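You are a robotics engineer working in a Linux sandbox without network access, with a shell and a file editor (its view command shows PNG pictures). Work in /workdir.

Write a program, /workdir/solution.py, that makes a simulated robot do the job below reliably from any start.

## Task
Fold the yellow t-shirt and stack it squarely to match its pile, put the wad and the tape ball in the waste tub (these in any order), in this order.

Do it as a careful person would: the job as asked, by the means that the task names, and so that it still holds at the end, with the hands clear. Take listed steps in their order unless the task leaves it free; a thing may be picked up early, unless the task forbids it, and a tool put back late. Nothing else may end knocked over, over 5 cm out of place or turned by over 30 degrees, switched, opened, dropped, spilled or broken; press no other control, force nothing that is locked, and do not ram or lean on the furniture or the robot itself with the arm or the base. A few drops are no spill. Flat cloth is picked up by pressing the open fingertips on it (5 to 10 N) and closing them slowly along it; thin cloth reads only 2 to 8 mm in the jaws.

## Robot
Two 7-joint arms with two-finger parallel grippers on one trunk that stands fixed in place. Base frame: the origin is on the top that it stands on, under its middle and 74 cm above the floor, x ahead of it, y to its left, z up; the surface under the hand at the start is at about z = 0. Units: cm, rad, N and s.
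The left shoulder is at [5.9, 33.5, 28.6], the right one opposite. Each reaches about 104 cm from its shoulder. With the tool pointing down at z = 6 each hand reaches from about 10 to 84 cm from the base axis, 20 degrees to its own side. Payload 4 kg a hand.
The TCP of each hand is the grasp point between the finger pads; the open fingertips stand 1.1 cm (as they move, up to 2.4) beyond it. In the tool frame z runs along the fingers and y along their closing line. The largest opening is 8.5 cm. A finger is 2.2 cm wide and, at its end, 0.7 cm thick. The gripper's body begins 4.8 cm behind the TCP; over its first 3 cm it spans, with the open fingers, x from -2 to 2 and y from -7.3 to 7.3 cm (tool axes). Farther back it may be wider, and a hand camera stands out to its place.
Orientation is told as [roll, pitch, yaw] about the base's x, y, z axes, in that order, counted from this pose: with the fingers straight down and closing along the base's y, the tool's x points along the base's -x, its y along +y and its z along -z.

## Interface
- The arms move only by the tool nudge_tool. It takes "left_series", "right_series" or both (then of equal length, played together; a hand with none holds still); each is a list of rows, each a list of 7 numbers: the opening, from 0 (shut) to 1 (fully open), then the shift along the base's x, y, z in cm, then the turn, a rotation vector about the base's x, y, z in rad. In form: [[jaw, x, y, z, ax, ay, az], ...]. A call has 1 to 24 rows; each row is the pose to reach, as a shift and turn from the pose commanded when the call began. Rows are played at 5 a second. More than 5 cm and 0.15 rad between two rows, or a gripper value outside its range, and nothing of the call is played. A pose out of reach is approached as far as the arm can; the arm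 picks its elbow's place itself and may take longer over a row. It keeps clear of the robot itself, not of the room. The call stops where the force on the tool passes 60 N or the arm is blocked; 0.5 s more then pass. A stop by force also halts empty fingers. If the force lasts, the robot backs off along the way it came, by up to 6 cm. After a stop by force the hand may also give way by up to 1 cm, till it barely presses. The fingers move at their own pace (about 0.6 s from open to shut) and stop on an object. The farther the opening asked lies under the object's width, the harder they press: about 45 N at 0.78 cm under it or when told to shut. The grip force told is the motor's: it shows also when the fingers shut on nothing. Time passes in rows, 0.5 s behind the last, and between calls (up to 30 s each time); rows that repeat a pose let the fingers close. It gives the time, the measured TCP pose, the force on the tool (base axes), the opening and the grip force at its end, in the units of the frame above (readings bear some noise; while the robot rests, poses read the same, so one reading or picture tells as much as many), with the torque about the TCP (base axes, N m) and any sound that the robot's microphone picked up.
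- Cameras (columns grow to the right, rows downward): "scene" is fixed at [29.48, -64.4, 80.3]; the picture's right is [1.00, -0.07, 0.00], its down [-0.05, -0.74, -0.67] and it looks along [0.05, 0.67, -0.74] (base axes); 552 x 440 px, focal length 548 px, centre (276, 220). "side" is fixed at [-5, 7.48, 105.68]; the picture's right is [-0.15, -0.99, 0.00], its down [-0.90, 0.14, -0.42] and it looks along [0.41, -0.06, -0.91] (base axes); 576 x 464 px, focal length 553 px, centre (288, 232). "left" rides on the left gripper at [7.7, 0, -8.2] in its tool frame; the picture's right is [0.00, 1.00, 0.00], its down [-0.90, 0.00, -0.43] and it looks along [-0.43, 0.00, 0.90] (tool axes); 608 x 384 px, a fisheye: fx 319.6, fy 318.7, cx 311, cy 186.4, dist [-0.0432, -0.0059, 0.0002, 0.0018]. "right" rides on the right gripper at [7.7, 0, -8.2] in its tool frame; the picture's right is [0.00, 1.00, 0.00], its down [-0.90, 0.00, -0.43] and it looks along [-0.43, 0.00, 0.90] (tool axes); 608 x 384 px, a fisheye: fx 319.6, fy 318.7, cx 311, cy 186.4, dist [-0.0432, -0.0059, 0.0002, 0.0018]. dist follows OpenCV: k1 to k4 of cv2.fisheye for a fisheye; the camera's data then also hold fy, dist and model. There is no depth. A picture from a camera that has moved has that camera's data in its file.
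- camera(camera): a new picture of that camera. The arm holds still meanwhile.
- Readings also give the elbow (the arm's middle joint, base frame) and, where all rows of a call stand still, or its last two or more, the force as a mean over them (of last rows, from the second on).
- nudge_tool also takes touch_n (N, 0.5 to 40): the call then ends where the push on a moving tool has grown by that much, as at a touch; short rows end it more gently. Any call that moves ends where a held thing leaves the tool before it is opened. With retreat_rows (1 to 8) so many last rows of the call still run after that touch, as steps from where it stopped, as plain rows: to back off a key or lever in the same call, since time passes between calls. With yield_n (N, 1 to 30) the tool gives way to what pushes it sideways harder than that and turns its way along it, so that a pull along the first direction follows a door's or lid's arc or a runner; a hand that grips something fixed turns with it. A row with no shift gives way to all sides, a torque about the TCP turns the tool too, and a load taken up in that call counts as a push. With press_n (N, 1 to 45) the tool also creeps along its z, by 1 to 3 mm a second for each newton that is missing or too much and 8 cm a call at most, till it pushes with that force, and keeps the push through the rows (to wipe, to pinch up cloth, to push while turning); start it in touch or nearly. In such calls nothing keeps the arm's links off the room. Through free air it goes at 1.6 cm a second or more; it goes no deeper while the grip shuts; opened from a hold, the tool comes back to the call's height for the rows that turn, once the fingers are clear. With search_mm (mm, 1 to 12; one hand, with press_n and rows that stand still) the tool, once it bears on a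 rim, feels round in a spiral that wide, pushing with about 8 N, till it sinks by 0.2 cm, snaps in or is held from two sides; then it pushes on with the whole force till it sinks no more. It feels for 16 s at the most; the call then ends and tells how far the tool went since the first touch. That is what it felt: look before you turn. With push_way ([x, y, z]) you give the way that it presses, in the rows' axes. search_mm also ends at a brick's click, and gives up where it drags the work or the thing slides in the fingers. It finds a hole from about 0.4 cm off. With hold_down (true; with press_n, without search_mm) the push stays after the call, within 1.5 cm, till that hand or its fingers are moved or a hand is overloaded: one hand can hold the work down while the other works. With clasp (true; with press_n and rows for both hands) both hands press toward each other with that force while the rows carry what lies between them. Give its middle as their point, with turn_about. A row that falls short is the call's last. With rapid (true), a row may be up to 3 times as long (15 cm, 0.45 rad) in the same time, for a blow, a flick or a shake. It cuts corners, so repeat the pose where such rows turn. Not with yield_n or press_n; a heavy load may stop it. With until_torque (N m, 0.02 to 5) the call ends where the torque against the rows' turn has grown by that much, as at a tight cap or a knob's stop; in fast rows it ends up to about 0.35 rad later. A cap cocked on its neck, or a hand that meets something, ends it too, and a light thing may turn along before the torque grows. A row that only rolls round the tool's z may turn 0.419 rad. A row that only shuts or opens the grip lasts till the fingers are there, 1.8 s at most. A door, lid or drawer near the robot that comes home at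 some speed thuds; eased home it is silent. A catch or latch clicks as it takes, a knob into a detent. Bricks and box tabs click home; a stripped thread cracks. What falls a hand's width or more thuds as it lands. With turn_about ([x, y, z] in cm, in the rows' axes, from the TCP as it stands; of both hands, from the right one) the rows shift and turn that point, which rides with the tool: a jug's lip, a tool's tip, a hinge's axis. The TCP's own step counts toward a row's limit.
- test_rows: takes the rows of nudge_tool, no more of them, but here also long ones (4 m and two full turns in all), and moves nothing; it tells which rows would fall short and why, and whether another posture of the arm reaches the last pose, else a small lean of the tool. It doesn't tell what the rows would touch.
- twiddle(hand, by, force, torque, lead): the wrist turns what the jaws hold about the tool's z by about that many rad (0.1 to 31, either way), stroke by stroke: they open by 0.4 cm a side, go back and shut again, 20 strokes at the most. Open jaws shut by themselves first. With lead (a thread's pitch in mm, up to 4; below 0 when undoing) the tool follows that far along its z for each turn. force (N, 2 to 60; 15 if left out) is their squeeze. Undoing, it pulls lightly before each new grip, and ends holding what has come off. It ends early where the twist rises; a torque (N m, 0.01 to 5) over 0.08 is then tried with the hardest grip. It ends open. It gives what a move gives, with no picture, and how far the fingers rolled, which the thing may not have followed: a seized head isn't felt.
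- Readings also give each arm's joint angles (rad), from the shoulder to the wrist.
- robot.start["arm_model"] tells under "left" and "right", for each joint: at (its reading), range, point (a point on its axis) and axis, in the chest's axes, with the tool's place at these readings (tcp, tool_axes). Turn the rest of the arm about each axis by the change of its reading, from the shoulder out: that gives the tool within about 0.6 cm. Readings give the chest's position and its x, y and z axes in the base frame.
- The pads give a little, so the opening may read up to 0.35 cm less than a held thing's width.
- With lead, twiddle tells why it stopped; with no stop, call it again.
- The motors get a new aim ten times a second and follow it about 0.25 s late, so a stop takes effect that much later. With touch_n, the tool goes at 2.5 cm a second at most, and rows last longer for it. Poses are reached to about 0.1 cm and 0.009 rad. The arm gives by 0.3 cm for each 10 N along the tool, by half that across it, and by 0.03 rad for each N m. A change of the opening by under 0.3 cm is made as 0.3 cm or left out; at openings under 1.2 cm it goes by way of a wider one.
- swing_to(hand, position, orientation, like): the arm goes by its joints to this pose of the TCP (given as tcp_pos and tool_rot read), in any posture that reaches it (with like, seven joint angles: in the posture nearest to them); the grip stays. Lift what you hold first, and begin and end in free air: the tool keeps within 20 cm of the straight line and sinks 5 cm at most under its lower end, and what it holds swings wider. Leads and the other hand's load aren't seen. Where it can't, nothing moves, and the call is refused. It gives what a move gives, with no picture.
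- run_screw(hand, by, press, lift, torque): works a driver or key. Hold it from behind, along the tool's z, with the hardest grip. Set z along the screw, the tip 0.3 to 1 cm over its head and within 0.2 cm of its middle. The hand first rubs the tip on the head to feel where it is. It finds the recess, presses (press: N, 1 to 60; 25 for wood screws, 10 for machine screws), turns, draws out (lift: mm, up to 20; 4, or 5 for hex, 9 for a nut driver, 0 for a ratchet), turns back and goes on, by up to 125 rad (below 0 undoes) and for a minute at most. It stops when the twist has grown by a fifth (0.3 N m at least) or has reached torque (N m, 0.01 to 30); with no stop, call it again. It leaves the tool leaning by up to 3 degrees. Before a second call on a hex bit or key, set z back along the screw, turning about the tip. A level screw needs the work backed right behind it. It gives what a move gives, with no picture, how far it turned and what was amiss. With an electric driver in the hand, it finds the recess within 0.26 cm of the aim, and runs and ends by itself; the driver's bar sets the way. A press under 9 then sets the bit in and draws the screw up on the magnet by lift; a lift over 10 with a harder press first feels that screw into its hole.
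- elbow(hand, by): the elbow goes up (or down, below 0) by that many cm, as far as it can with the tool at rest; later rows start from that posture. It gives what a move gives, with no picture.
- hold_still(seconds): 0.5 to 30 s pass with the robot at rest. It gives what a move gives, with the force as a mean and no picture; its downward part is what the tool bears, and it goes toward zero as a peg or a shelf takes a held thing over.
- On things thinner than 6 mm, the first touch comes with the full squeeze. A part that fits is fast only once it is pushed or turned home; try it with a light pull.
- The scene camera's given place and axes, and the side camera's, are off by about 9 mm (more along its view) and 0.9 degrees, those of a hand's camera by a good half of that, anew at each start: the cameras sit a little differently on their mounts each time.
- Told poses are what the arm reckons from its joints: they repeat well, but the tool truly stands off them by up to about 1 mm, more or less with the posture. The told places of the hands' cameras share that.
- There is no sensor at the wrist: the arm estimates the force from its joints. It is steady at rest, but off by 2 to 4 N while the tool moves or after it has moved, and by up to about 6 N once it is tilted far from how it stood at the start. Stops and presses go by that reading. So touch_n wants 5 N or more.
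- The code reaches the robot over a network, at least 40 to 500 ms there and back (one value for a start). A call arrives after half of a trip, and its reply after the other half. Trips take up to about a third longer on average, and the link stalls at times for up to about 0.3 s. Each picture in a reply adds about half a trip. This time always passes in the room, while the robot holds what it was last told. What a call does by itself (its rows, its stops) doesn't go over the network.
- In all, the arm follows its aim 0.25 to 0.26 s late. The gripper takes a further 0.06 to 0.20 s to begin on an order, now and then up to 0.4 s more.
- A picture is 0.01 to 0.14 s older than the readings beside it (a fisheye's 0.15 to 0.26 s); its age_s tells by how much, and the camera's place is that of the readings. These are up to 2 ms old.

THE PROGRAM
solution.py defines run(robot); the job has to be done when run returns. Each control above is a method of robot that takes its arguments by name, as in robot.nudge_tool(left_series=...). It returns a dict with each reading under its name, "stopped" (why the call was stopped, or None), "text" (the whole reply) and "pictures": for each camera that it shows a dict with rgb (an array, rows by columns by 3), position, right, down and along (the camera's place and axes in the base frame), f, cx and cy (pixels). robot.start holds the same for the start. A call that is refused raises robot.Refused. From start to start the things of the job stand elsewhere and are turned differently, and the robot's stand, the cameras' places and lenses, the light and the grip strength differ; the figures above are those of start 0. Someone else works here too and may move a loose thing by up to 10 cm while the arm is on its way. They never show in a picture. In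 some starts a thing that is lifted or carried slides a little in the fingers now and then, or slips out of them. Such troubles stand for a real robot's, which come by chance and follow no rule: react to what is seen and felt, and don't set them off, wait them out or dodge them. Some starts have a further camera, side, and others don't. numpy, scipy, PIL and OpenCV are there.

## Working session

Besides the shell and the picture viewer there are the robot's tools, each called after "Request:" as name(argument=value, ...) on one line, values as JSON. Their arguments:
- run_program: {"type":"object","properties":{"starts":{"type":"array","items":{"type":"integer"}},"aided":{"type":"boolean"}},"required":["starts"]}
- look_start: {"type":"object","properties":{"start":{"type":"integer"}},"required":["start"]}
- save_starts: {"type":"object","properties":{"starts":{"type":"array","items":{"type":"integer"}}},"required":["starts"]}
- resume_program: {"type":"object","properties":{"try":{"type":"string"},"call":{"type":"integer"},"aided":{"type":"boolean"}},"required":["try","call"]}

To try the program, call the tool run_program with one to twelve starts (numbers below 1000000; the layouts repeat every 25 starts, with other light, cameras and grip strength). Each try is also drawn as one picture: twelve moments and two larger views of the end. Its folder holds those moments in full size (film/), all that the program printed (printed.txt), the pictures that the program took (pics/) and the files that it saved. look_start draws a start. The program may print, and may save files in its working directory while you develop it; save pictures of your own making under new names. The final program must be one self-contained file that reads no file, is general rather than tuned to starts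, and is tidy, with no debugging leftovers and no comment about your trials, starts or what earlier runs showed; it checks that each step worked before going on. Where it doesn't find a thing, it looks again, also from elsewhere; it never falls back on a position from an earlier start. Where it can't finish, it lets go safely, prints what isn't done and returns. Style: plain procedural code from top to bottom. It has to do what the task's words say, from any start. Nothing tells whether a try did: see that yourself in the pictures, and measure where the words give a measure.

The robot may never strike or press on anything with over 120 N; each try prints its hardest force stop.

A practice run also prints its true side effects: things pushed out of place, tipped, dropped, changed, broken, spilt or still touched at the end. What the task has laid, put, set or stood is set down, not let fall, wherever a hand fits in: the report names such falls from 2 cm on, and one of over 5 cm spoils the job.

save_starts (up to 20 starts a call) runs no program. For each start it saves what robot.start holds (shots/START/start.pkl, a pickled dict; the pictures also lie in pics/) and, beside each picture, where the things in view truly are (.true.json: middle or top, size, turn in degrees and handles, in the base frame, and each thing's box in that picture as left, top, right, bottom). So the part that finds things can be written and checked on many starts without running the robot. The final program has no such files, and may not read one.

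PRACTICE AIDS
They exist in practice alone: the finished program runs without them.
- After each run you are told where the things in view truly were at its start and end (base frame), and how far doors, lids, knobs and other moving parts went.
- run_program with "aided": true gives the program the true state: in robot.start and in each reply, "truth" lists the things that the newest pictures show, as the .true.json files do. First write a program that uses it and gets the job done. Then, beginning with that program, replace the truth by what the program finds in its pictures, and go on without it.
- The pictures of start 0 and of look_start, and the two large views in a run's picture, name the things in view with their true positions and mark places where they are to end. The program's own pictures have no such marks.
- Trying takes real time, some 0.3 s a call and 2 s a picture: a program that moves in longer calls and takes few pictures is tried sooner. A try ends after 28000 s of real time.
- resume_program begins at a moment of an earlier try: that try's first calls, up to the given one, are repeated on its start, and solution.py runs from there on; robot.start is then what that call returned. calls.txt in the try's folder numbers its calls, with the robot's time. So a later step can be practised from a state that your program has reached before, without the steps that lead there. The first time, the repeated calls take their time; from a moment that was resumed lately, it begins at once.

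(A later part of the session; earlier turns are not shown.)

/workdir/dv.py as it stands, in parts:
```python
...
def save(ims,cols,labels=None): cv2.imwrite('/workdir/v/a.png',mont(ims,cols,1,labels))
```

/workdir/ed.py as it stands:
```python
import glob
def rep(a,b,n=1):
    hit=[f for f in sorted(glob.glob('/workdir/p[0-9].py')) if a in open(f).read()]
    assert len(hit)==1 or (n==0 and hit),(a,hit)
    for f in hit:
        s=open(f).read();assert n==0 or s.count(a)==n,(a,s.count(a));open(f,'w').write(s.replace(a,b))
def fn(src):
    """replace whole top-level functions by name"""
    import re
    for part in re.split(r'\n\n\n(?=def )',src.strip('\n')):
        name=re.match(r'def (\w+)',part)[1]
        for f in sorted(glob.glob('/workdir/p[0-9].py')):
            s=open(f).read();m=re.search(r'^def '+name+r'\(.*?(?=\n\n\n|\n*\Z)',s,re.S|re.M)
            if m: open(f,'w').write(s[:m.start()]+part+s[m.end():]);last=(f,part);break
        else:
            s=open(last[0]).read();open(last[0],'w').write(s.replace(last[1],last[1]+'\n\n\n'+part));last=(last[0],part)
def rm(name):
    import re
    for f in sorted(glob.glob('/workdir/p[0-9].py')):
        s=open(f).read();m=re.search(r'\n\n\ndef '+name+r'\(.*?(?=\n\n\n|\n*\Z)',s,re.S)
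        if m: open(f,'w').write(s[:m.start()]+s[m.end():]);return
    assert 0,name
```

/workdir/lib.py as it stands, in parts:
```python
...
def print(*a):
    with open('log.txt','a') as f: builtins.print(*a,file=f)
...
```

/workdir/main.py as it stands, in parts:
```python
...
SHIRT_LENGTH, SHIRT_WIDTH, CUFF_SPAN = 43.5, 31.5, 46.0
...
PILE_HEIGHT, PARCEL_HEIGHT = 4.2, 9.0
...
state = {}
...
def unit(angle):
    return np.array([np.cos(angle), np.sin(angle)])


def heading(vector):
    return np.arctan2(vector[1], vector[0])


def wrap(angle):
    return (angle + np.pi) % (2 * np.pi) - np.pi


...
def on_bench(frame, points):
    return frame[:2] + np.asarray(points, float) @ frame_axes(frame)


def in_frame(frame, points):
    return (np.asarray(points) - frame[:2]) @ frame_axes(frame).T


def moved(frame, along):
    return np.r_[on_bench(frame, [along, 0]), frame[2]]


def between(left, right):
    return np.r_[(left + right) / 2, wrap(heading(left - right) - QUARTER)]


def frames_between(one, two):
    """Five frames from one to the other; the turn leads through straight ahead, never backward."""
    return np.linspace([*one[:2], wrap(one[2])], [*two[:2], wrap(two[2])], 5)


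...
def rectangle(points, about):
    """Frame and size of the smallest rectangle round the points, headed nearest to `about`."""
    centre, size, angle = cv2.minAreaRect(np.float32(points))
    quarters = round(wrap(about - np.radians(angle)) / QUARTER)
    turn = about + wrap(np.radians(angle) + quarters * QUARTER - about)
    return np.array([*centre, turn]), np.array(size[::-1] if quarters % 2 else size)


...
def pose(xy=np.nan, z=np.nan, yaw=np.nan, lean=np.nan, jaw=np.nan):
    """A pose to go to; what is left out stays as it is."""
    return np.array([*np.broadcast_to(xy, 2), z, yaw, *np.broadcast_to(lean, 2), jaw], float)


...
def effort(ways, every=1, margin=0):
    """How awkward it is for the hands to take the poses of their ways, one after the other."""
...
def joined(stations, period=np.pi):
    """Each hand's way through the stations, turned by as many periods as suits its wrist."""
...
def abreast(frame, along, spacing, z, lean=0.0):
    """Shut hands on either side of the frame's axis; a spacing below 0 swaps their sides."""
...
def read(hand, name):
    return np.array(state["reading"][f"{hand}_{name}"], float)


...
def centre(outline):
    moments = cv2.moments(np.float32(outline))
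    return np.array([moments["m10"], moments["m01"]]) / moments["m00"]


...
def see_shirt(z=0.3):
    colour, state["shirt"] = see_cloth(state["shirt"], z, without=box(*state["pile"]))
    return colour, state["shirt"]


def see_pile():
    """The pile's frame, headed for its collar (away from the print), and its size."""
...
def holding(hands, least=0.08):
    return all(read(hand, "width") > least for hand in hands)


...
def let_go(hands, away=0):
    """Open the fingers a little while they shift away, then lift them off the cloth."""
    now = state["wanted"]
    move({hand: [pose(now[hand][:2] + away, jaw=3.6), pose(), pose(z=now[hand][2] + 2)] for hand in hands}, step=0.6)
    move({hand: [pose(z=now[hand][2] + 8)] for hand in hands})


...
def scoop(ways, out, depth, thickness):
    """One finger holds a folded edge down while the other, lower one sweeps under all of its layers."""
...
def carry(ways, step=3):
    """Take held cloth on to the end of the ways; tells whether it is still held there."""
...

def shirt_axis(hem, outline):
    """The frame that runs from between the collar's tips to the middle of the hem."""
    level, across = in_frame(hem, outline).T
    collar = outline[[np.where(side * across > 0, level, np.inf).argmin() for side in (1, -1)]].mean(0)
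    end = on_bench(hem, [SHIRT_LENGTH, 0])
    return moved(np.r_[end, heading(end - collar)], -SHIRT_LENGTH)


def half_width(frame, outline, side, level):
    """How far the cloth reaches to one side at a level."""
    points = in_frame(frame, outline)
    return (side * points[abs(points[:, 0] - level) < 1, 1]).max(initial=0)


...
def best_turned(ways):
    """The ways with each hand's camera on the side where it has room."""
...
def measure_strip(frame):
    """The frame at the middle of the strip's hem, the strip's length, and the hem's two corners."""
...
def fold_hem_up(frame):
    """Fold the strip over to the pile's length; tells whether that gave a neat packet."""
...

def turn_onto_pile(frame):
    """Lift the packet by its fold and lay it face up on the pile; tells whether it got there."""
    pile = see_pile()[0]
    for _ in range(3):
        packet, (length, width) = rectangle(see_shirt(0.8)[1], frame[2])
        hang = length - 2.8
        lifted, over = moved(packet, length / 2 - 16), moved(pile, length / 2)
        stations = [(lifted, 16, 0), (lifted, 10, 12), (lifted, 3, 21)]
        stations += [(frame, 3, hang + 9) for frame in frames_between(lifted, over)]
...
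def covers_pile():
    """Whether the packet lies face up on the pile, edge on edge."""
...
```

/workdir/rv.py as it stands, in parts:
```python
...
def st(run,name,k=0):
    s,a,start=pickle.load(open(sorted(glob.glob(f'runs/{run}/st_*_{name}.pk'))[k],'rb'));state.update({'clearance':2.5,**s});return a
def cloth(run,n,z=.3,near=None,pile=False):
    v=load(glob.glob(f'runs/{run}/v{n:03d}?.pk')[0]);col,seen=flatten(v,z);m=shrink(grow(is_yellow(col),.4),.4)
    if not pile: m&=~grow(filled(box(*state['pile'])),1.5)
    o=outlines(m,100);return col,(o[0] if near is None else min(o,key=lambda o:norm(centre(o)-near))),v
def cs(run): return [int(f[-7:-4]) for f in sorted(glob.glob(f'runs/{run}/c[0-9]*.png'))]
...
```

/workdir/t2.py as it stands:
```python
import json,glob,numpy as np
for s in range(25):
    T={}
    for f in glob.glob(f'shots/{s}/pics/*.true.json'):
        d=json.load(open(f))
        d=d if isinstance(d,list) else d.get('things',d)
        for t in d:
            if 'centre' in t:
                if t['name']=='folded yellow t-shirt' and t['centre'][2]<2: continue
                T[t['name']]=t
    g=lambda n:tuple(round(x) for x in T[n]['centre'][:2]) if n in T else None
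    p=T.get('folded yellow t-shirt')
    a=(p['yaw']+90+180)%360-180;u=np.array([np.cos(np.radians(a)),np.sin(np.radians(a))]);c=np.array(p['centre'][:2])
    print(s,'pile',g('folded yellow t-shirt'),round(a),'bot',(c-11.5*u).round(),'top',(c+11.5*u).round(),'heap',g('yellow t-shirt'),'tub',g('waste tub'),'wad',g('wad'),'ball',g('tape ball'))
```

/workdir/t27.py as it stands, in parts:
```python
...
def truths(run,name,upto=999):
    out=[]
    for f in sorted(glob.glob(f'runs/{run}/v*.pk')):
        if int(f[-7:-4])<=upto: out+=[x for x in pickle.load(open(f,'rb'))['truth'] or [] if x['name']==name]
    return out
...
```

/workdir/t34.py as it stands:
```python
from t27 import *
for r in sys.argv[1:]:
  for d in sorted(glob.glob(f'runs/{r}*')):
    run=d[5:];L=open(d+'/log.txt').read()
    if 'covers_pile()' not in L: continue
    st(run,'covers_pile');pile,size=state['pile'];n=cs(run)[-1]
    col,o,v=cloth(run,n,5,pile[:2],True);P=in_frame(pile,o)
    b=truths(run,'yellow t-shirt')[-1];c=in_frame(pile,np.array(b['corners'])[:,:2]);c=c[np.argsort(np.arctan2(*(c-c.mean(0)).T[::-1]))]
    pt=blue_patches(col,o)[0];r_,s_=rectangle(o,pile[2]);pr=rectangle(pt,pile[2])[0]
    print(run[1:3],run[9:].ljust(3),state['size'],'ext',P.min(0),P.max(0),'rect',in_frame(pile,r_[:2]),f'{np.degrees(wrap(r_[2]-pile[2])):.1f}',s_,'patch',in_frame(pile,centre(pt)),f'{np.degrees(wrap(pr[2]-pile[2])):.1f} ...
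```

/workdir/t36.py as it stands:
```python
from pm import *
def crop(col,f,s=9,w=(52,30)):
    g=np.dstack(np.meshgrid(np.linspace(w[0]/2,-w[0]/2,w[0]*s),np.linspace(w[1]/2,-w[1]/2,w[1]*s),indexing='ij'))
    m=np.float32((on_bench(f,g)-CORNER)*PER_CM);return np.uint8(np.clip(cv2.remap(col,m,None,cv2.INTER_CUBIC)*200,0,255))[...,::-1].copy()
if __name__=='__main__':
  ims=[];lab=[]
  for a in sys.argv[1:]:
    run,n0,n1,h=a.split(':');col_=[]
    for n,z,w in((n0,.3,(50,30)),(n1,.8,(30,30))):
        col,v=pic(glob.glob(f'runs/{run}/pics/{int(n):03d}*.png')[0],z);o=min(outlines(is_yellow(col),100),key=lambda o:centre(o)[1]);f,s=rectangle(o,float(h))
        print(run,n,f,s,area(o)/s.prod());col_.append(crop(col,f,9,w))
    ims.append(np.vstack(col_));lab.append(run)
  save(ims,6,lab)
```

```bash
cd /workdir; grep 'SNAP\|nudge\|!\|swing' runs/048_start216/log.txt | cut -c1-200 | sed 's/ e\[[^]]*\]//g'; cat t41.py; python t34.py 047 048
```

```text
    #86 swing 0 t=349 | [23.9 12.2 34.6] F[ 0. -0.  1.] w3.59 j7 -2.0
    #87 swing 0 t=352 | [ 44.  -33.1  20.4] F[-0.  2.  0.] w8.48 j7 0.0
    #88 nudge 1 t=354 | [23.8 12.1 34.6] F[-1. -0. -0.] w8.53 j7 -2.0 | [ 44.  -33.   20.4] F[-0.  2.  0.] w8.48 j7 0.0
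    #90 swing 0 t=361 | [44.  32.9 20.4] F[-0. -0.  0.] w8.53 j7 -0.0
    #91 swing 0 t=364 | [ 19.6 -14.5  34.2] F[2. 2. 0.] w8.48 j7 0.0
    #93 swing 0 t=371 | [ 25.  -22.1  16.3] F[ 2.  0. -1.] w8.48 j7 0.9
    #94 swing 0 t=376 | [ 35.9 -13.3  16. ] F[ 2. -0. -0.] w8.53 j7 -1.4
    #95 nudge 1 t=378 | [ 36.  -13.2  16. ] F[ 2. -0.  0.] w4.43 j7 -1.4 | [ 24.9 -22.   16.2] F[ 2.  0. -1.] w4.41 j7 0.9
    #96 nudge 13 t=381 | [ 34.6 -11.2   3.3] F[ 1. -2.  2.] w0.76 j7 -1.3 | [ 23.4 -20.    3. ] F[ 2. -2.  5.] w0.84 j7 1.1
SNAP before carry neck [-18.   -0.9] 0.2 corners [  0.4  -9.4   0.9   0.4   9.1   1.4 -17.5   8.1   0.5 -18.3  -8.3   2.2]
    #100 nudge 24 t=388 | [27.1 -2.5 27.8] F[-1. -2. -2.] w0.71 j7 -1.4 | [ 15.9 -11.6  27.9] F[ 2.  0. -2.] w0.76 j7 -0.7
    #101 nudge 24 t=394 | [41.5 16.6 30.1] F[-0. -1.  0.] w0.71 j7 -1.2 | [35.5  3.6 30.1] F[ 2.  1. -0.] w0.71 j7 0.4
    #102 nudge 2 t=395 | [42.8 18.3 30.1] F[-2. -1. -0.] w0.71 j7 -1.2 | [37.4  5.  30.1] F[ 2.  0. -0.] w0.71 j7 0.5
SNAP before carry neck [ 1.9 -0.7] 7.6 corners [ 1.4 -8.4 17.1  3.2  9.  10.6 -4.4  9.  10.7 -3.3 -7.5 10. ]
    #107 nudge 24 t=406 | [26.6 25.1 14. ] F[1. 0. 1.] w0.71 j7 -0.8 | [21.1 11.9 14. ] F[4. 0. 1.] w0.71 j7 0.1
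    #108 nudge 6 t=408 | [23.  26.6  8. ] F[ 2. -2.  6.] w0.71 j7 -0.6 | [17.2 13.7  8. ] F[2. 0. 2.] w0.76 j7 0.0
SNAP before release neck [19.  -0.1] 4.3 corners [19.2 -8.   5.5 16.5 11.1  5.4 -0.4  8.7  4.4 -0.6 -8.9  6.1]
    #112 nudge 9 t=412 | [21.5 27.3  9.6] F[-0. -1. -0.] w3.57 j7 -0.7 | [15.6 14.3  9.8] F[ 2. -0. -2.] w3.59 j7 -0.0
    #113 nudge 2 t=413 | [21.1 27.4 17.8] F[-1.  0. -1.] w3.57 j7 -1.0 | [15.7 14.2 17.8] F[ 3.  0. -0.] w3.59 j7 -0.1
SNAP released neck [20.7 -0.1] 4.3 corners [20.8 -8.1  5.5 18.2 10.9  5.2 -0.4  8.2  6.  -0.7 -8.9  5.8]
    #117 swing 0 t=420 | [ 43.9 -33.   20.4] F[ 1.  0. -0.] w3.59 j7 0.0
    #118 swing 0 t=425 | [18.9  5.2 38.4] F[0. 1. 1.] w3.57 j7 -2.4
    #119 nudge 1 t=426 | [18.9  5.2 38.4] F[0. 1. 1.] w8.53 j7 -2.4 | [ 43.9 -33.   20.4] F[ 1.  0. -0.] w3.59 j7 0.0
from t27 import *
from t36 import crop
R=[[],[],[],[]];lab=[]
for r in sys.argv[1:]:
  for d in sorted(glob.glob(f'runs/{r}*' if '_' not in r else f'runs/{r}')):
    run=d[5:];lab.append(run);L=open(d+'/log.txt').read();ims=[]
    try:
        fr=st(run,'fold_side')[0];c=centre(state['shirt'])
        for name in('fold_side','fold_hem_up'):
            n=int(sorted(glob.glob(d+f'/st_*{name}.pk'))[0].split('st_')[1][:3]);im=crop(cloth(run,n,.3,c)[0],moved(fr,22),5,(52,52))
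            for y in(-9.45,9.45): cv2.line(im,(int((26+y)*5),0),(int((26+y)*5),260),(0,0,255))
            ims.append(im)
        col,o,v=cloth(run,int(re.search(r'cloth #(\d+).*\nfold_hem_up',L)[1]),.8,c);ims.append(crop(col,rectangle(o,fr[2]+np.pi)[0],10,(30,30))[:,::-1].copy())
        st(run,'covers_pile');p=[x for x in truths(run,'folded yellow t-shirt') if list(x.values())[1][2]>2]
        tp=np.r_[list(p[-1].values())[1][:2],np.radians([v for k,v in p[-1].items() if 'turn' in k or 'yaw' in k][0]+90)] if p else moved(state['pile'][0],.2)
        ims.append(crop(cloth(run,cs(run)[-1],5,tp[:2],True)[0],tp,10,(30,30)))
    except Exception as e: print(run,repr(e))
    for im in ims[2:]:
        for k,c in ((0,(0,0,255)),(2.5,(255,0,0))):
            a=np.array([9.45+k,11.45+k]);cv2.rectangle(im,tuple(np.int32((15-a)*10).tolist()),tuple(np.int32((15+a)*10).tolist()),c,1)
    for k in range(4): R[k].append(cv2.resize(ims[k],(260,260),interpolation=cv2.INTER_AREA) if k<len(ims) else np.zeros((260,260,3),np.uint8))
save(sum(R,[]),len(lab),lab+['']*3*len(lab))
47 22  [22.5 19.3] ext [-10.9  -9.6] [12.5 10.3] rect [0.8 0.3] 1.6 [23.2 19.7] patch [-5.8  0.8] 3.5 | true [ -9.5  -9.3  11.3  -8.7  10.7  10.  -10.4   9.4] [11.9  1.1]
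48 216 [22.9 19. ] ext [-11.1  -9.1] [12.  11.2] rect [0.4 0.9] 1.4 [23.  20.4] patch [-6.2  0.5] -1.8 | true [-10.3  -8.8  11.2  -7.9   8.5  11.1 -10.1   8.2] [11.1  0.1]
```

```bash
cd /workdir && python - <<'E'
from t27 import *
from t36 import crop
ims=[]
run='045_start216';fr=st(run,'fold_side')[0];c=centre(state['shirt'])
n=int(sorted(glob.glob(f'runs/{run}/st_*fold_hem_up.pk'))[0].split('st_')[1][:3]);ims.append(crop(cloth(run,n,.3,c)[0],moved(fr,22),9,(50,50)))
col,o,v=cloth('048_start216',92,.8,c);ims.append(crop(col,rectangle(o,fr[2]+np.pi)[0],15,(30,30))[:,::-1].copy())
for run in('048_start216','047_start22'):
    st(run,'covers_pile');tp=state['pile'][0];ims.append(crop(cloth(run,cs(run)[-1],5,tp[:2],True)[0],tp,15,(30,30)))
save(ims,2)
E
```

```text
(no output)
```

View /workdir/v/a.png

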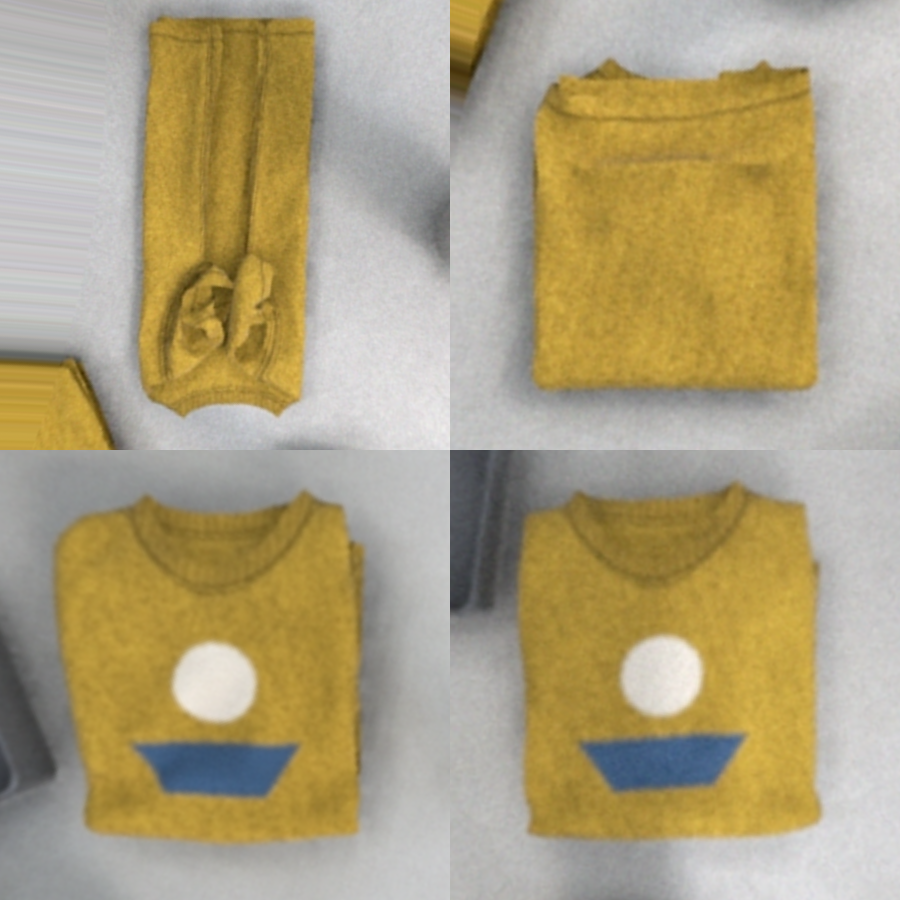

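```bash
cd /workdir && cat > t45.py <<'E'
from t27 import *
for r in sys.argv[1:]:
  for d in sorted(glob.glob(f'runs/{r}*')):
    run=d[5:];L=open(d+'/log.txt').read()
    if 'covers_pile()' not in L: continue
    frame=st(run,'turn_onto_pile')[0];near=centre(state['shirt'])
    n=int(re.findall(r'scoop.*#(\d+)',L)[0]);a=truths(run,'yellow t-shirt',n)[-1]
    col,o,v=cloth(run,[c for c in cs(run) if c<n][-1],.8,near)
    p,(l,w)=rectangle(o,frame[2])
    mid=lambda al:on_bench(p,[al,sum(s*half_width(p,o,s,al)/2 for s in(1,-1))])
    c,wa=mid(6-l/2),mid(l/2-3);ax=np.r_[wa,heading(wa-c)]
    st(run,'covers_pile');ways=state['folds'][-1][0];g1=between(ways['left'][-1,:2],ways['right'][-1,:2]);b=truths(run,'yellow t-shirt')[-1]
    C=in_frame(g1,np.array(b['corners'])[:,:2]);C=C[np.argsort(C[:,0])]
    print(run[1:3],run[9:].ljust(3),f"{l:.1f} {w:.1f} neck rect {in_frame(p,a['neck'][:2])[1]:5.1f} mid {in_frame(ax,a['neck'][:2])[1]:5.1f} | fold mid {in_frame(p,wa)[1]:5.1f} | after neck {in_frame(g1,b['neck'][:2])[1]:5.1f} collar-end mid {C[2:,1].mean():5.1f} fold-end mid {C[:2,1].mean():5.1f}")
E
python t45.py 027 034 035 037 038 045
```

```text
27 10  22.5 20.2 neck rect   1.3 mid   1.2 | fold mid   0.1 | after neck   1.7 collar-end mid   0.7 fold-end mid   0.2
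27 33  23.3 19.2 neck rect   1.1 mid   0.7 | fold mid   0.3 | after neck   1.7 collar-end mid   0.8 fold-end mid   0.0
27 7   21.8 18.7 neck rect  -0.4 mid  -0.4 | fold mid  -0.0 | after neck   0.6 collar-end mid   1.0 fold-end mid  -0.1
34 14  21.8 19.1 neck rect   0.8 mid   0.9 | fold mid   0.2 | after neck   1.9 collar-end mid   1.3 fold-end mid   0.3
34 15  23.0 20.2 neck rect  -1.5 mid  -1.7 | fold mid  -0.0 | after neck  -1.2 collar-end mid   0.2 fold-end mid  -0.1
34 19  22.1 19.2 neck rect   0.2 mid   0.1 | fold mid   0.0 | after neck   1.9 collar-end mid   1.8 fold-end mid  -0.0
34 20  22.5 20.4 neck rect   1.0 mid   1.2 | fold mid  -0.0 | after neck   2.1 collar-end mid   0.2 fold-end mid   0.0
34 37  22.3 19.5 neck rect  -1.3 mid  -1.0 | fold mid   0.0 | after neck  -0.7 collar-end mid   0.2 fold-end mid  -0.3
34 43  23.1 19.8 neck rect  -0.0 mid   0.5 | fold mid   0.0 | after neck   1.1 collar-end mid   0.5 fold-end mid  -0.2
35 19  22.7 20.7 neck rect  -1.6 mid  -2.0 | fold mid   0.3 | after neck  -1.3 collar-end mid  -0.7 fold-end mid   0.4
35 22  22.5 20.7 neck rect   0.1 mid  -1.0 | fold mid   0.0 | after neck   2.1 collar-end mid   0.2 fold-end mid  -0.1
35 23  21.8 20.9 neck rect  -0.9 mid  -0.2 | fold mid  -0.0 | after neck  -0.2 collar-end mid  -0.2 fold-end mid   0.2
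35 24  22.4 20.9 neck rect  -0.5 mid  -0.3 | fold mid   0.0 | after neck  -1.5 collar-end mid  -0.8 fold-end mid   0.4
35 38  22.7 20.1 neck rect   1.5 mid   2.0 | fold mid  -0.0 | after neck   2.1 collar-end mid   2.2 fold-end mid   0.0
37 38  22.9 20.3 neck rect  -0.4 mid  -0.2 | fold mid   0.0 | after neck  -0.5 collar-end mid  -0.3 fold-end mid  -0.2
38 21  22.1 19.4 neck rect   0.5 mid   0.3 | fold mid   0.1 | after neck   0.6 collar-end mid   0.6 fold-end mid  -0.2
38 22  22.5 20.2 neck rect   0.2 mid   0.3 | fold mid   0.1 | after neck   2.3 collar-end mid   1.9 fold-end mid   0.3
38 24  23.1 20.5 neck rect  -0.6 mid   0.0 | fold mid  -0.0 | after neck  -0.1 collar-end mid   0.1 fold-end mid  -0.3
38 38  22.9 20.3 neck rect   0.6 mid   0.3 | fold mid   0.0 | after neck   0.7 collar-end mid  -0.2 fold-end mid  -0.2
38 62  23.5 19.9 neck rect   1.5 mid   1.5 | fold mid  -0.0 | after neck   1.2 collar-end mid  -0.3 fold-end mid  -0.1
45 205 21.9 18.4 neck rect  -0.7 mid  -0.6 | fold mid   0.0 | after neck  -1.0 collar-end mid   0.4 fold-end mid  -0.1
45 207 21.8 19.1 neck rect  -0.3 mid  -0.2 | fold mid  -0.0 | after neck  -0.1 collar-end mid   0.4 fold-end mid   0.2
45 208 22.3 18.1 neck rect   0.1 mid   0.1 | fold mid  -0.1 | after neck   0.6 collar-end mid   0.2 fold-end mid  -0.3
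45 213 22.2 19.5 neck rect   0.0 mid  -0.3 | fold mid  -0.0 | after neck   0.3 collar-end mid   0.1 fold-end mid  -0.1
45 216 21.8 18.8 neck rect  -0.8 mid  -0.9 | fold mid  -0.0 | after neck   2.4 collar-end mid   2.8 fold-end mid  -0.4
45 225 22.1 18.9 neck rect   1.5 mid   1.5 | fold mid   0.2 | after neck   2.9 collar-end mid   3.1 fold-end mid   0.2
```

```bash
cd /workdir && cat > t46.py <<'E'
from t27 import *
from t36 import crop
ims=[]
for run in sys.argv[1:]:
    L=open(f'runs/{run}/log.txt').read();fr=st(run,'fold_side')[0];c=centre(state['shirt'])
    n=int(sorted(glob.glob(f'runs/{run}/st_*fold_hem_up.pk'))[0].split('st_')[1][:3]);ims.append(crop(cloth(run,n,.3,c)[0],moved(fr,22)+np.pi*UP,8,(50,50))[:,::-1].copy())
    n=int(re.findall(r'scoop.*#(\d+)',L)[0]);col,o,v=cloth(run,[k for k in cs(run) if k<n][-1],.8,c);ims.append(crop(col,rectangle(o,fr[2]+np.pi)[0],13,(30,30))[:,::-1].copy())
    st(run,'covers_pile');tp=state['pile'][0];im=crop(cloth(run,cs(run)[-1],5,tp[:2],True)[0],tp,13,(30,30));a=np.array([9.45,11.45]);cv2.rectangle(im,tuple(np.int32((15-a)*13).tolist()),tuple(np.int32((15+a)*13).tolist()),(0,0,255),1);ims.append(im)
save(ims,3)
E
python t46.py 045_start225
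```

```text
(no output)
```

View /workdir/v/a.png

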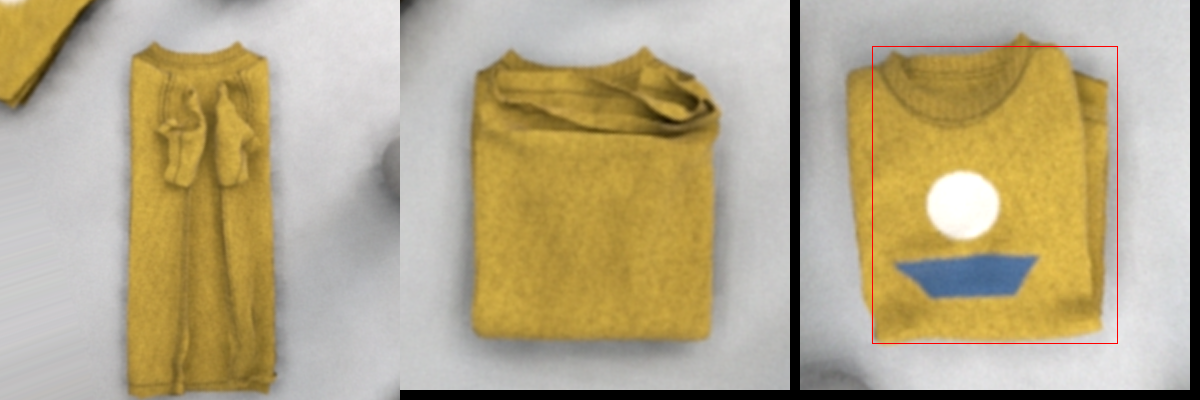

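```bash
cd /workdir && cat > t45.py <<'E'
from t27 import *
for r in sys.argv[1:]:
  for d in sorted(glob.glob(f'runs/{r}*')):
    run=d[5:];L=open(d+'/log.txt').read()
    if 'covers_pile()' not in L: continue
    frame=st(run,'fold_hem_up')[0];hem,ln,_=measure_strip(frame)
    frame=st(run,'turn_onto_pile')[0];near=centre(state['shirt'])
    n=int(re.findall(r'scoop.*#(\d+)',L)[0]);a=truths(run,'yellow t-shirt',n)[-1];N=a['neck'][:2]
    col,o,v=cloth(run,[c for c in cs(run) if c<n][-1],.8,near)
    p,(l,w)=rectangle(o,frame[2]);end=moved(p,l/2)
    ax=shirt_axis(moved(end,-SHIRT_LENGTH),o)
    st(run,'covers_pile');ways=state['folds'][-1][0];g1=between(ways['left'][-1,:2],ways['right'][-1,:2]);b=truths(run,'yellow t-shirt')[-1]
    C=in_frame(g1,np.array(b['corners'])[:,:2]);C=C[np.argsort(C[:,0])]
    g0=between(ways['left'][0,:2],ways['right'][0,:2])
    print(run[1:3],run[9:].ljust(3),f"{l:.1f} {w:.1f} neck grip {in_frame(g0,N)[1]:5.1f} rect {in_frame(p,N)[1]:5.1f} strip {in_frame(np.r_[end[:2],hem[2]],N)[1]:5.1f} tips {in_frame(ax,N)[1]:5.1f} | after neck {in_frame(g1,b['neck'][:2])[1]:5.1f} collar-end mid {C[2:,1].mean():5.1f} fold-end mid {C[:2,1].mean():5.1f}")
E
python t45.py 027 034 035 037 038 045
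```

```text
27 10  22.5 20.2 neck grip   1.3 rect   1.3 strip   1.2 tips  -0.0 | after neck   1.7 collar-end mid   0.7 fold-end mid   0.2
27 33  23.3 19.2 neck grip   1.2 rect   1.1 strip   0.1 tips  -0.1 | after neck   1.7 collar-end mid   0.8 fold-end mid   0.0
27 7   21.8 18.7 neck grip  -0.4 rect  -0.4 strip  -0.1 tips   0.0 | after neck   0.6 collar-end mid   1.0 fold-end mid  -0.1
34 14  21.8 19.1 neck grip   0.8 rect   0.8 strip   1.1 tips   0.1 | after neck   1.9 collar-end mid   1.3 fold-end mid   0.3
34 15  23.0 20.2 neck grip  -1.5 rect  -1.5 strip  -1.4 tips  -0.1 | after neck  -1.2 collar-end mid   0.2 fold-end mid  -0.1
34 19  22.1 19.2 neck grip   0.2 rect   0.2 strip  -0.0 tips   0.2 | after neck   1.9 collar-end mid   1.8 fold-end mid  -0.0
34 20  22.5 20.4 neck grip   1.0 rect   1.0 strip   1.1 tips  -0.0 | after neck   2.1 collar-end mid   0.2 fold-end mid   0.0
34 37  22.3 19.5 neck grip  -1.3 rect  -1.3 strip  -0.4 tips  -0.0 | after neck  -0.7 collar-end mid   0.2 fold-end mid  -0.3
34 43  23.1 19.8 neck grip  -0.0 rect  -0.0 strip   1.2 tips   0.0 | after neck   1.1 collar-end mid   0.5 fold-end mid  -0.2
35 19  22.7 20.7 neck grip  -1.6 rect  -1.6 strip  -1.6 tips  -0.5 | after neck  -1.3 collar-end mid  -0.7 fold-end mid   0.4
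35 22  22.5 20.7 neck grip   0.1 rect   0.1 strip  -2.0 tips  -0.7 | after neck   2.1 collar-end mid   0.2 fold-end mid  -0.1
35 23  21.8 20.9 neck grip  -0.9 rect  -0.9 strip  -0.3 tips  -0.2 | after neck  -0.2 collar-end mid  -0.2 fold-end mid   0.2
35 24  22.4 20.9 neck grip  -0.5 rect  -0.5 strip  -1.3 tips   0.2 | after neck  -1.5 collar-end mid  -0.8 fold-end mid   0.4
35 38  22.7 20.1 neck grip   1.5 rect   1.5 strip   1.7 tips   0.9 | after neck   2.1 collar-end mid   2.2 fold-end mid   0.0
37 38  22.9 20.3 neck grip  -0.4 rect  -0.4 strip   0.3 tips   0.1 | after neck  -0.5 collar-end mid  -0.3 fold-end mid  -0.2
38 21  22.1 19.4 neck grip   0.5 rect   0.5 strip  -0.1 tips   0.1 | after neck   0.6 collar-end mid   0.6 fold-end mid  -0.2
38 22  22.5 20.2 neck grip   0.2 rect   0.2 strip   0.7 tips  -0.0 | after neck   2.3 collar-end mid   1.9 fold-end mid   0.3
38 24  23.1 20.5 neck grip  -0.6 rect  -0.6 strip   0.1 tips   0.0 | after neck  -0.1 collar-end mid   0.1 fold-end mid  -0.3
38 38  22.9 20.3 neck grip   0.6 rect   0.6 strip   0.8 tips   0.1 | after neck   0.7 collar-end mid  -0.2 fold-end mid  -0.2
38 62  23.5 19.9 neck grip   1.5 rect   1.5 strip   1.6 tips  -0.0 | after neck   1.2 collar-end mid  -0.3 fold-end mid  -0.1
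45 205 21.9 18.4 neck grip  -0.7 rect  -0.7 strip  -1.4 tips  -0.2 | after neck  -1.0 collar-end mid   0.4 fold-end mid  -0.1
45 207 21.8 19.1 neck grip  -0.3 rect  -0.3 strip  -0.4 tips   0.0 | after neck  -0.1 collar-end mid   0.4 fold-end mid   0.2
45 208 22.3 18.1 neck grip   0.1 rect   0.1 strip   0.4 tips   0.2 | after neck   0.6 collar-end mid   0.2 fold-end mid  -0.3
45 213 22.2 19.5 neck grip   0.0 rect   0.0 strip  -0.0 tips   0.1 | after neck   0.3 collar-end mid   0.1 fold-end mid  -0.1
45 216 21.8 18.8 neck grip  -0.8 rect  -0.8 strip  -1.1 tips  -0.1 | after neck   2.4 collar-end mid   2.8 fold-end mid  -0.4
45 225 22.1 18.9 neck grip   1.5 rect   1.5 strip   1.5 tips   0.3 | after neck   2.9 collar-end mid   3.1 fold-end mid   0.2
```

```bash
cd /workdir && python - <<'E'
from ed import *
rep('''def shirt_axis(hem, outline):
    """The frame that runs from between the collar's tips to the middle of the hem."""
    level, across = in_frame(hem, outline).T
    collar = outline[[np.where(side * across > 0, level, np.inf).argmin() for side in (1, -1)]].mean(0)
    end = on_bench(hem, [SHIRT_LENGTH, 0])
    return moved(np.r_[end, heading(end - collar)], -SHIRT_LENGTH)
''','''def collar(frame, outline):
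    """The place between the collar's two tips."""
    level, across = in_frame(frame, outline).T
    return outline[[np.where(side * across > 0, level, np.inf).argmin() for side in (1, -1)]].mean(0)


def shirt_axis(hem, outline):
    """The frame that runs from the collar to the middle of the hem."""
    end = on_bench(hem, [SHIRT_LENGTH, 0])
    return moved(np.r_[end, heading(end - collar(hem, outline))], -SHIRT_LENGTH)
''')
rep('''def turn_onto_pile(frame):''','''def stacking_ways():
    pass


def turn_onto_pile(frame):''')
fn('''
def stacking_ways(fold, length, pile):
    """The hands' ways from the packet's fold, up till it hangs, and down over the pile."""
    hang = length - 2.8
    lifted, over = moved(fold, -16), moved(pile, length / 2)
    stations = [(lifted, 16, 0), (lifted, 10, 12), (lifted, 3, 21)]
    stations += [(frame, 3, hang + 9) for frame in frames_between(lifted, over)]
    # The loose ends are drawn up over the pile's edge, so that none of them turns under.
    stations += [(over, along, z) for along, z in ((3, hang + 2.5), (-4, hang + 1.5), (7 - hang, 15),
                                                   (3 - hang, 10), (-hang, PILE_HEIGHT + 1.3))]
    ways = joined([abreast(frame, along, 13.2, z, 0.15) for frame, along, z in stations], 2 * np.pi)
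    for way in ways.values():
        way[0, 4:6] -= 0.35 * unit(fold[2])
    return ways if effort(ways, 6) < 4 else best_turned(ways)


def turn_onto_pile(frame):
    """Lift the packet by its fold and lay it face up on the pile; tells whether it got there."""
    pile = see_pile()[0]
    for _ in range(3):
        packet, (length, _) = rectangle(see_shirt(0.8)[1], frame[2])
        fold = moved(packet, length / 2)
        fold[2] += wrap(heading(fold[:2] - collar(fold, state["shirt"])) - fold[2]) / 2
        ways = stacking_ways(fold, length, pile)
        if scoop(ways, unit(fold[2]), 3.2, 0.8):
            break
    else:
        return False
    carry({hand: way[:8] for hand, way in ways.items()}, 1.5)
    # The packet has to stop swinging before it lands.
    state["reading"] = state["robot"].hold_still(seconds=3)
    if not holding(ways):
        carry({hand: way[7::-1] + pose(0, 1, 0, 0, 0) for hand, way in ways.items()})
        let_go(ways)
        return False
    carry({hand: way[7:] for hand, way in ways.items()}, 1.5)
    let_go(ways, -1.5 * unit(pile[2]))
    state["folds"].append((ways, PILE_HEIGHT + 0.6))
    return True
''')
E
python -c "import dv" && cp main.py solution.py && python -m pyflakes solution.py 2>&1 | head; awk 'length>117' solution.py; python t2.py | cut -c1-200; cat pm.py t39.py t36.py; ls runs/043_start204 runs/043_start204/pics | head -40; cat runs/043_start204/printed.txt
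```

```text
python3.13: No module named pyflakes
0 pile (26, 18) -2 bot [14. 19.] top [37. 18.] heap (31, -28) tub (33, 43) wad (48, 5) ball (47, 31)
1 pile (20, 52) 9 bot [ 8. 50.] top [31. 53.] heap (35, 2) tub (38, 73) wad (57, 34) ball (63, 46)
2 pile (29, 32) 23 bot [18. 27.] top [39. 36.] heap (40, -19) tub (38, 53) wad (54, 27) ball (49, 40)
3 pile (27, 19) 30 bot [17. 13.] top [37. 25.] heap (44, -29) tub (38, 43) wad (48, 14) ball (53, 30)
4 pile (28, 37) 26 bot [18. 32.] top [39. 42.] heap (43, -10) tub (38, 63) wad (61, 28) ball (56, 42)
5 pile (24, 14) 18 bot [13. 11.] top [35. 18.] heap (33, -30) tub (38, 43) wad (43, 11) ball (56, 11)
6 pile (28, 43) -5 bot [16. 44.] top [39. 42.] heap (41, 1) tub (38, 73) wad (54, 67) ball (48, 35)
7 pile (27, 20) 0 bot [16. 20.] top [39. 20.] heap (32, -30) tub (38, 43) wad (58, 24) ball (48, 13)
8 pile (21, 12) -15 bot [10. 15.] top [33.  9.] heap (39, -34) tub (38, 38) wad (47, 10) ball (60, 19)
9 pile (22, 14) -16 bot [11. 17.] top [33. 10.] heap (34, -28) tub (38, 43) wad (46, 30) ball (45, 21)
10 pile (28, 17) 23 bot [17. 13.] top [38. 21.] heap (44, -25) tub (38, 48) wad (46, 18) ball (50, 26)
11 pile (26, 26) 5 bot [14. 25.] top [37. 27.] heap (39, -19) tub (38, 53) wad (57, 39) ball (47, 23)
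12 pile (33, 33) -21 bot [23. 37.] top [44. 29.] heap (10, -14) tub (57, 39) wad (45, 11) ball (56, 22)
13 pile (31, 33) -48 bot [23. 42.] top [39. 25.] heap (9, -12) tub (57, 39) wad (42, 15) ball (49, 1)
14 pile (22, 15) 4 bot [10. 14.] top [33. 16.] heap (42, -28) tub (38, 43) wad (48, 13) ball (58, 19)
15 pile (22, 12) 18 bot [11.  8.] top [33. 15.] heap (34, -29) tub (38, 43) wad (51, 19) ball (54, 8)
16 pile (28, 17) -23 bot [17. 21.] top [38. 12.] heap (34, -34) tub (33, 38) wad (52, 2) ball (55, 21)
17 pile (21, 52) 6 bot [10. 51.] top [33. 53.] heap (39, 2) tub (38, 73) wad (53, 42) ball (49, 54)
18 pile (31, 34) -28 bot [20. 40.] top [41. 29.] heap (9, -13) tub (57, 39) wad (48, 20) ball (58, 10)
19 pile (30, 19) -18 bot [19. 23.] top [41. 16.] heap (42, -28) tub (38, 43) wad (58, 23) ball (49, 23)
20 pile (26, 16) 10 bot [14. 14.] top [37. 18.] heap (30, -24) tub (33, 48) wad (48, 18) ball (40, 33)
21 pile (27, 18) -21 bot [16. 23.] top [38. 14.] heap (45, -29) tub (38, 43) wad (46, 10) ball (56, 11)
22 pile (29, 33) 7 bot [17. 32.] top [40. 34.] heap (34, -19) tub (38, 53) wad (56, 22) ball (60, 34)
23 pile (26, 18) 8 bot [15. 17.] top [38. 20.] heap (42, -28) tub (38, 43) wad (49, 28) ball (53, 18)
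24 pile (28, 20) -23 bot [17. 25.] top [38. 16.] heap (43, -29) tub (38, 43) wad (48, 4) ball (53, 27)
"""pm.py run [first] [count]: flattened hand pictures of a run without the dev wrapper"""
from dv import *
import json
def pic(f,z=.3):
    c=json.load(open(f[:-3]+'json'));rgb=np.float32(cv2.imread(f)[...,::-1])
    pale=rgb[rgb.min(2)>.7*rgb.max(2)];w=np.median(pale[pale.sum(1)>=np.median(pale.sum(1))],0)
    state['mount']={'x':np.zeros(6)}
    v={'hand':'x','place':np.array(c['position']),'axes':np.array([c['right'],c['down'],c['along']]),'lens':c,'colour':rgb/w,'clear':np.ones(rgb.shape[:2],np.uint8)}
    col,seen=flatten(v,z);col[~seen]=0;return col,v
def files(run): return [f for f in sorted(glob.glob(f'runs/{run}/pics/*.png')) if ('left' in f or 'right' in f)]
if __name__=='__main__':
    a=int(sys.argv[2]) if len(sys.argv)>2 else 6;n=int(sys.argv[3]) if len(sys.argv)>3 else 15
    ims=[];lab=[]
    for run in sys.argv[1].split(','):
      for f in files(run)[a:a+n]:
        col,v=pic(f);o=outlines(is_yellow(col),100);c=min((centre(x) for x in o),key=lambda c:norm(c-v['place'][:2])) if o else v['place'][:2]
        im=cv2.getRectSubPix(np.uint8(np.clip(col*190,0,255)),(400,400),tuple(map(float,((c-CORNER)*PER_CM).round())))
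        ims.append(show(im,s=.6));lab.append(run[9:]+' '+f.split('/')[-1][:5])
    save(ims,int(sys.argv[4]) if len(sys.argv)>4 else 6,lab)
from t36 import *
ims=[];lab=[]
for a in sys.argv[1:]:
    run,*ns=a.split(':');fr=None
    for n in ns:
        col,v=pic(glob.glob(f'runs/{run}/pics/{int(n):03d}*.png')[0])
        if fr is None:
            o=outlines(grow(shrink(is_yellow(col),3),3.6)&is_yellow(col),100)[0];fr=shirt_axis(find_hem(o)[0],o)
        im=crop(col,moved(fr,22),5,(50,50))
        for y in(-9.45,9.45): cv2.line(im,(int((25+y)*5),0),(int((25+y)*5),250),(0,0,255))
        ims.append(im);lab.append(run[9:]+' '+n)
    ims+=[0*im]*(6-len(ns));lab+=['']*(6-len(ns))
save(ims,6,lab)
from pm import *
def crop(col,f,s=9,w=(52,30)):
    g=np.dstack(np.meshgrid(np.linspace(w[0]/2,-w[0]/2,w[0]*s),np.linspace(w[1]/2,-w[1]/2,w[1]*s),indexing='ij'))
    m=np.float32((on_bench(f,g)-CORNER)*PER_CM);return np.uint8(np.clip(cv2.remap(col,m,None,cv2.INTER_CUBIC)*200,0,255))[...,::-1].copy()
if __name__=='__main__':
  ims=[];lab=[]
  for a in sys.argv[1:]:
    run,n0,n1,h=a.split(':');col_=[]
    for n,z,w in((n0,.3,(50,30)),(n1,.8,(30,30))):
        col,v=pic(glob.glob(f'runs/{run}/pics/{int(n):03d}*.png')[0],z);o=min(outlines(is_yellow(col),100),key=lambda o:centre(o)[1]);f,s=rectangle(o,float(h))
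        print(run,n,f,s,area(o)/s.prod());col_.append(crop(col,f,9,w))
    ims.append(np.vstack(col_));lab.append(run)
  save(ims,6,lab)
runs/043_start204:
calls.txt
film
film.png
pics
printed.txt
solution.py

runs/043_start204/pics:
000_left.json
000_left.png
000_right.json
000_right.png
000_scene.json
000_scene.png
000_side.json
000_side.png
004_left.json
004_left.png
005_right.json
005_right.png
010_left.json
010_left.png
011_right.json
011_right.png
015_right.json
015_right.png
038_right.json
038_right.png
058_right.json
058_right.png
063_left.json
063_left.png
080_right.json
080_right.png
097_right.json
097_right.png
109_right.json
109_right.png
124_right.json
```

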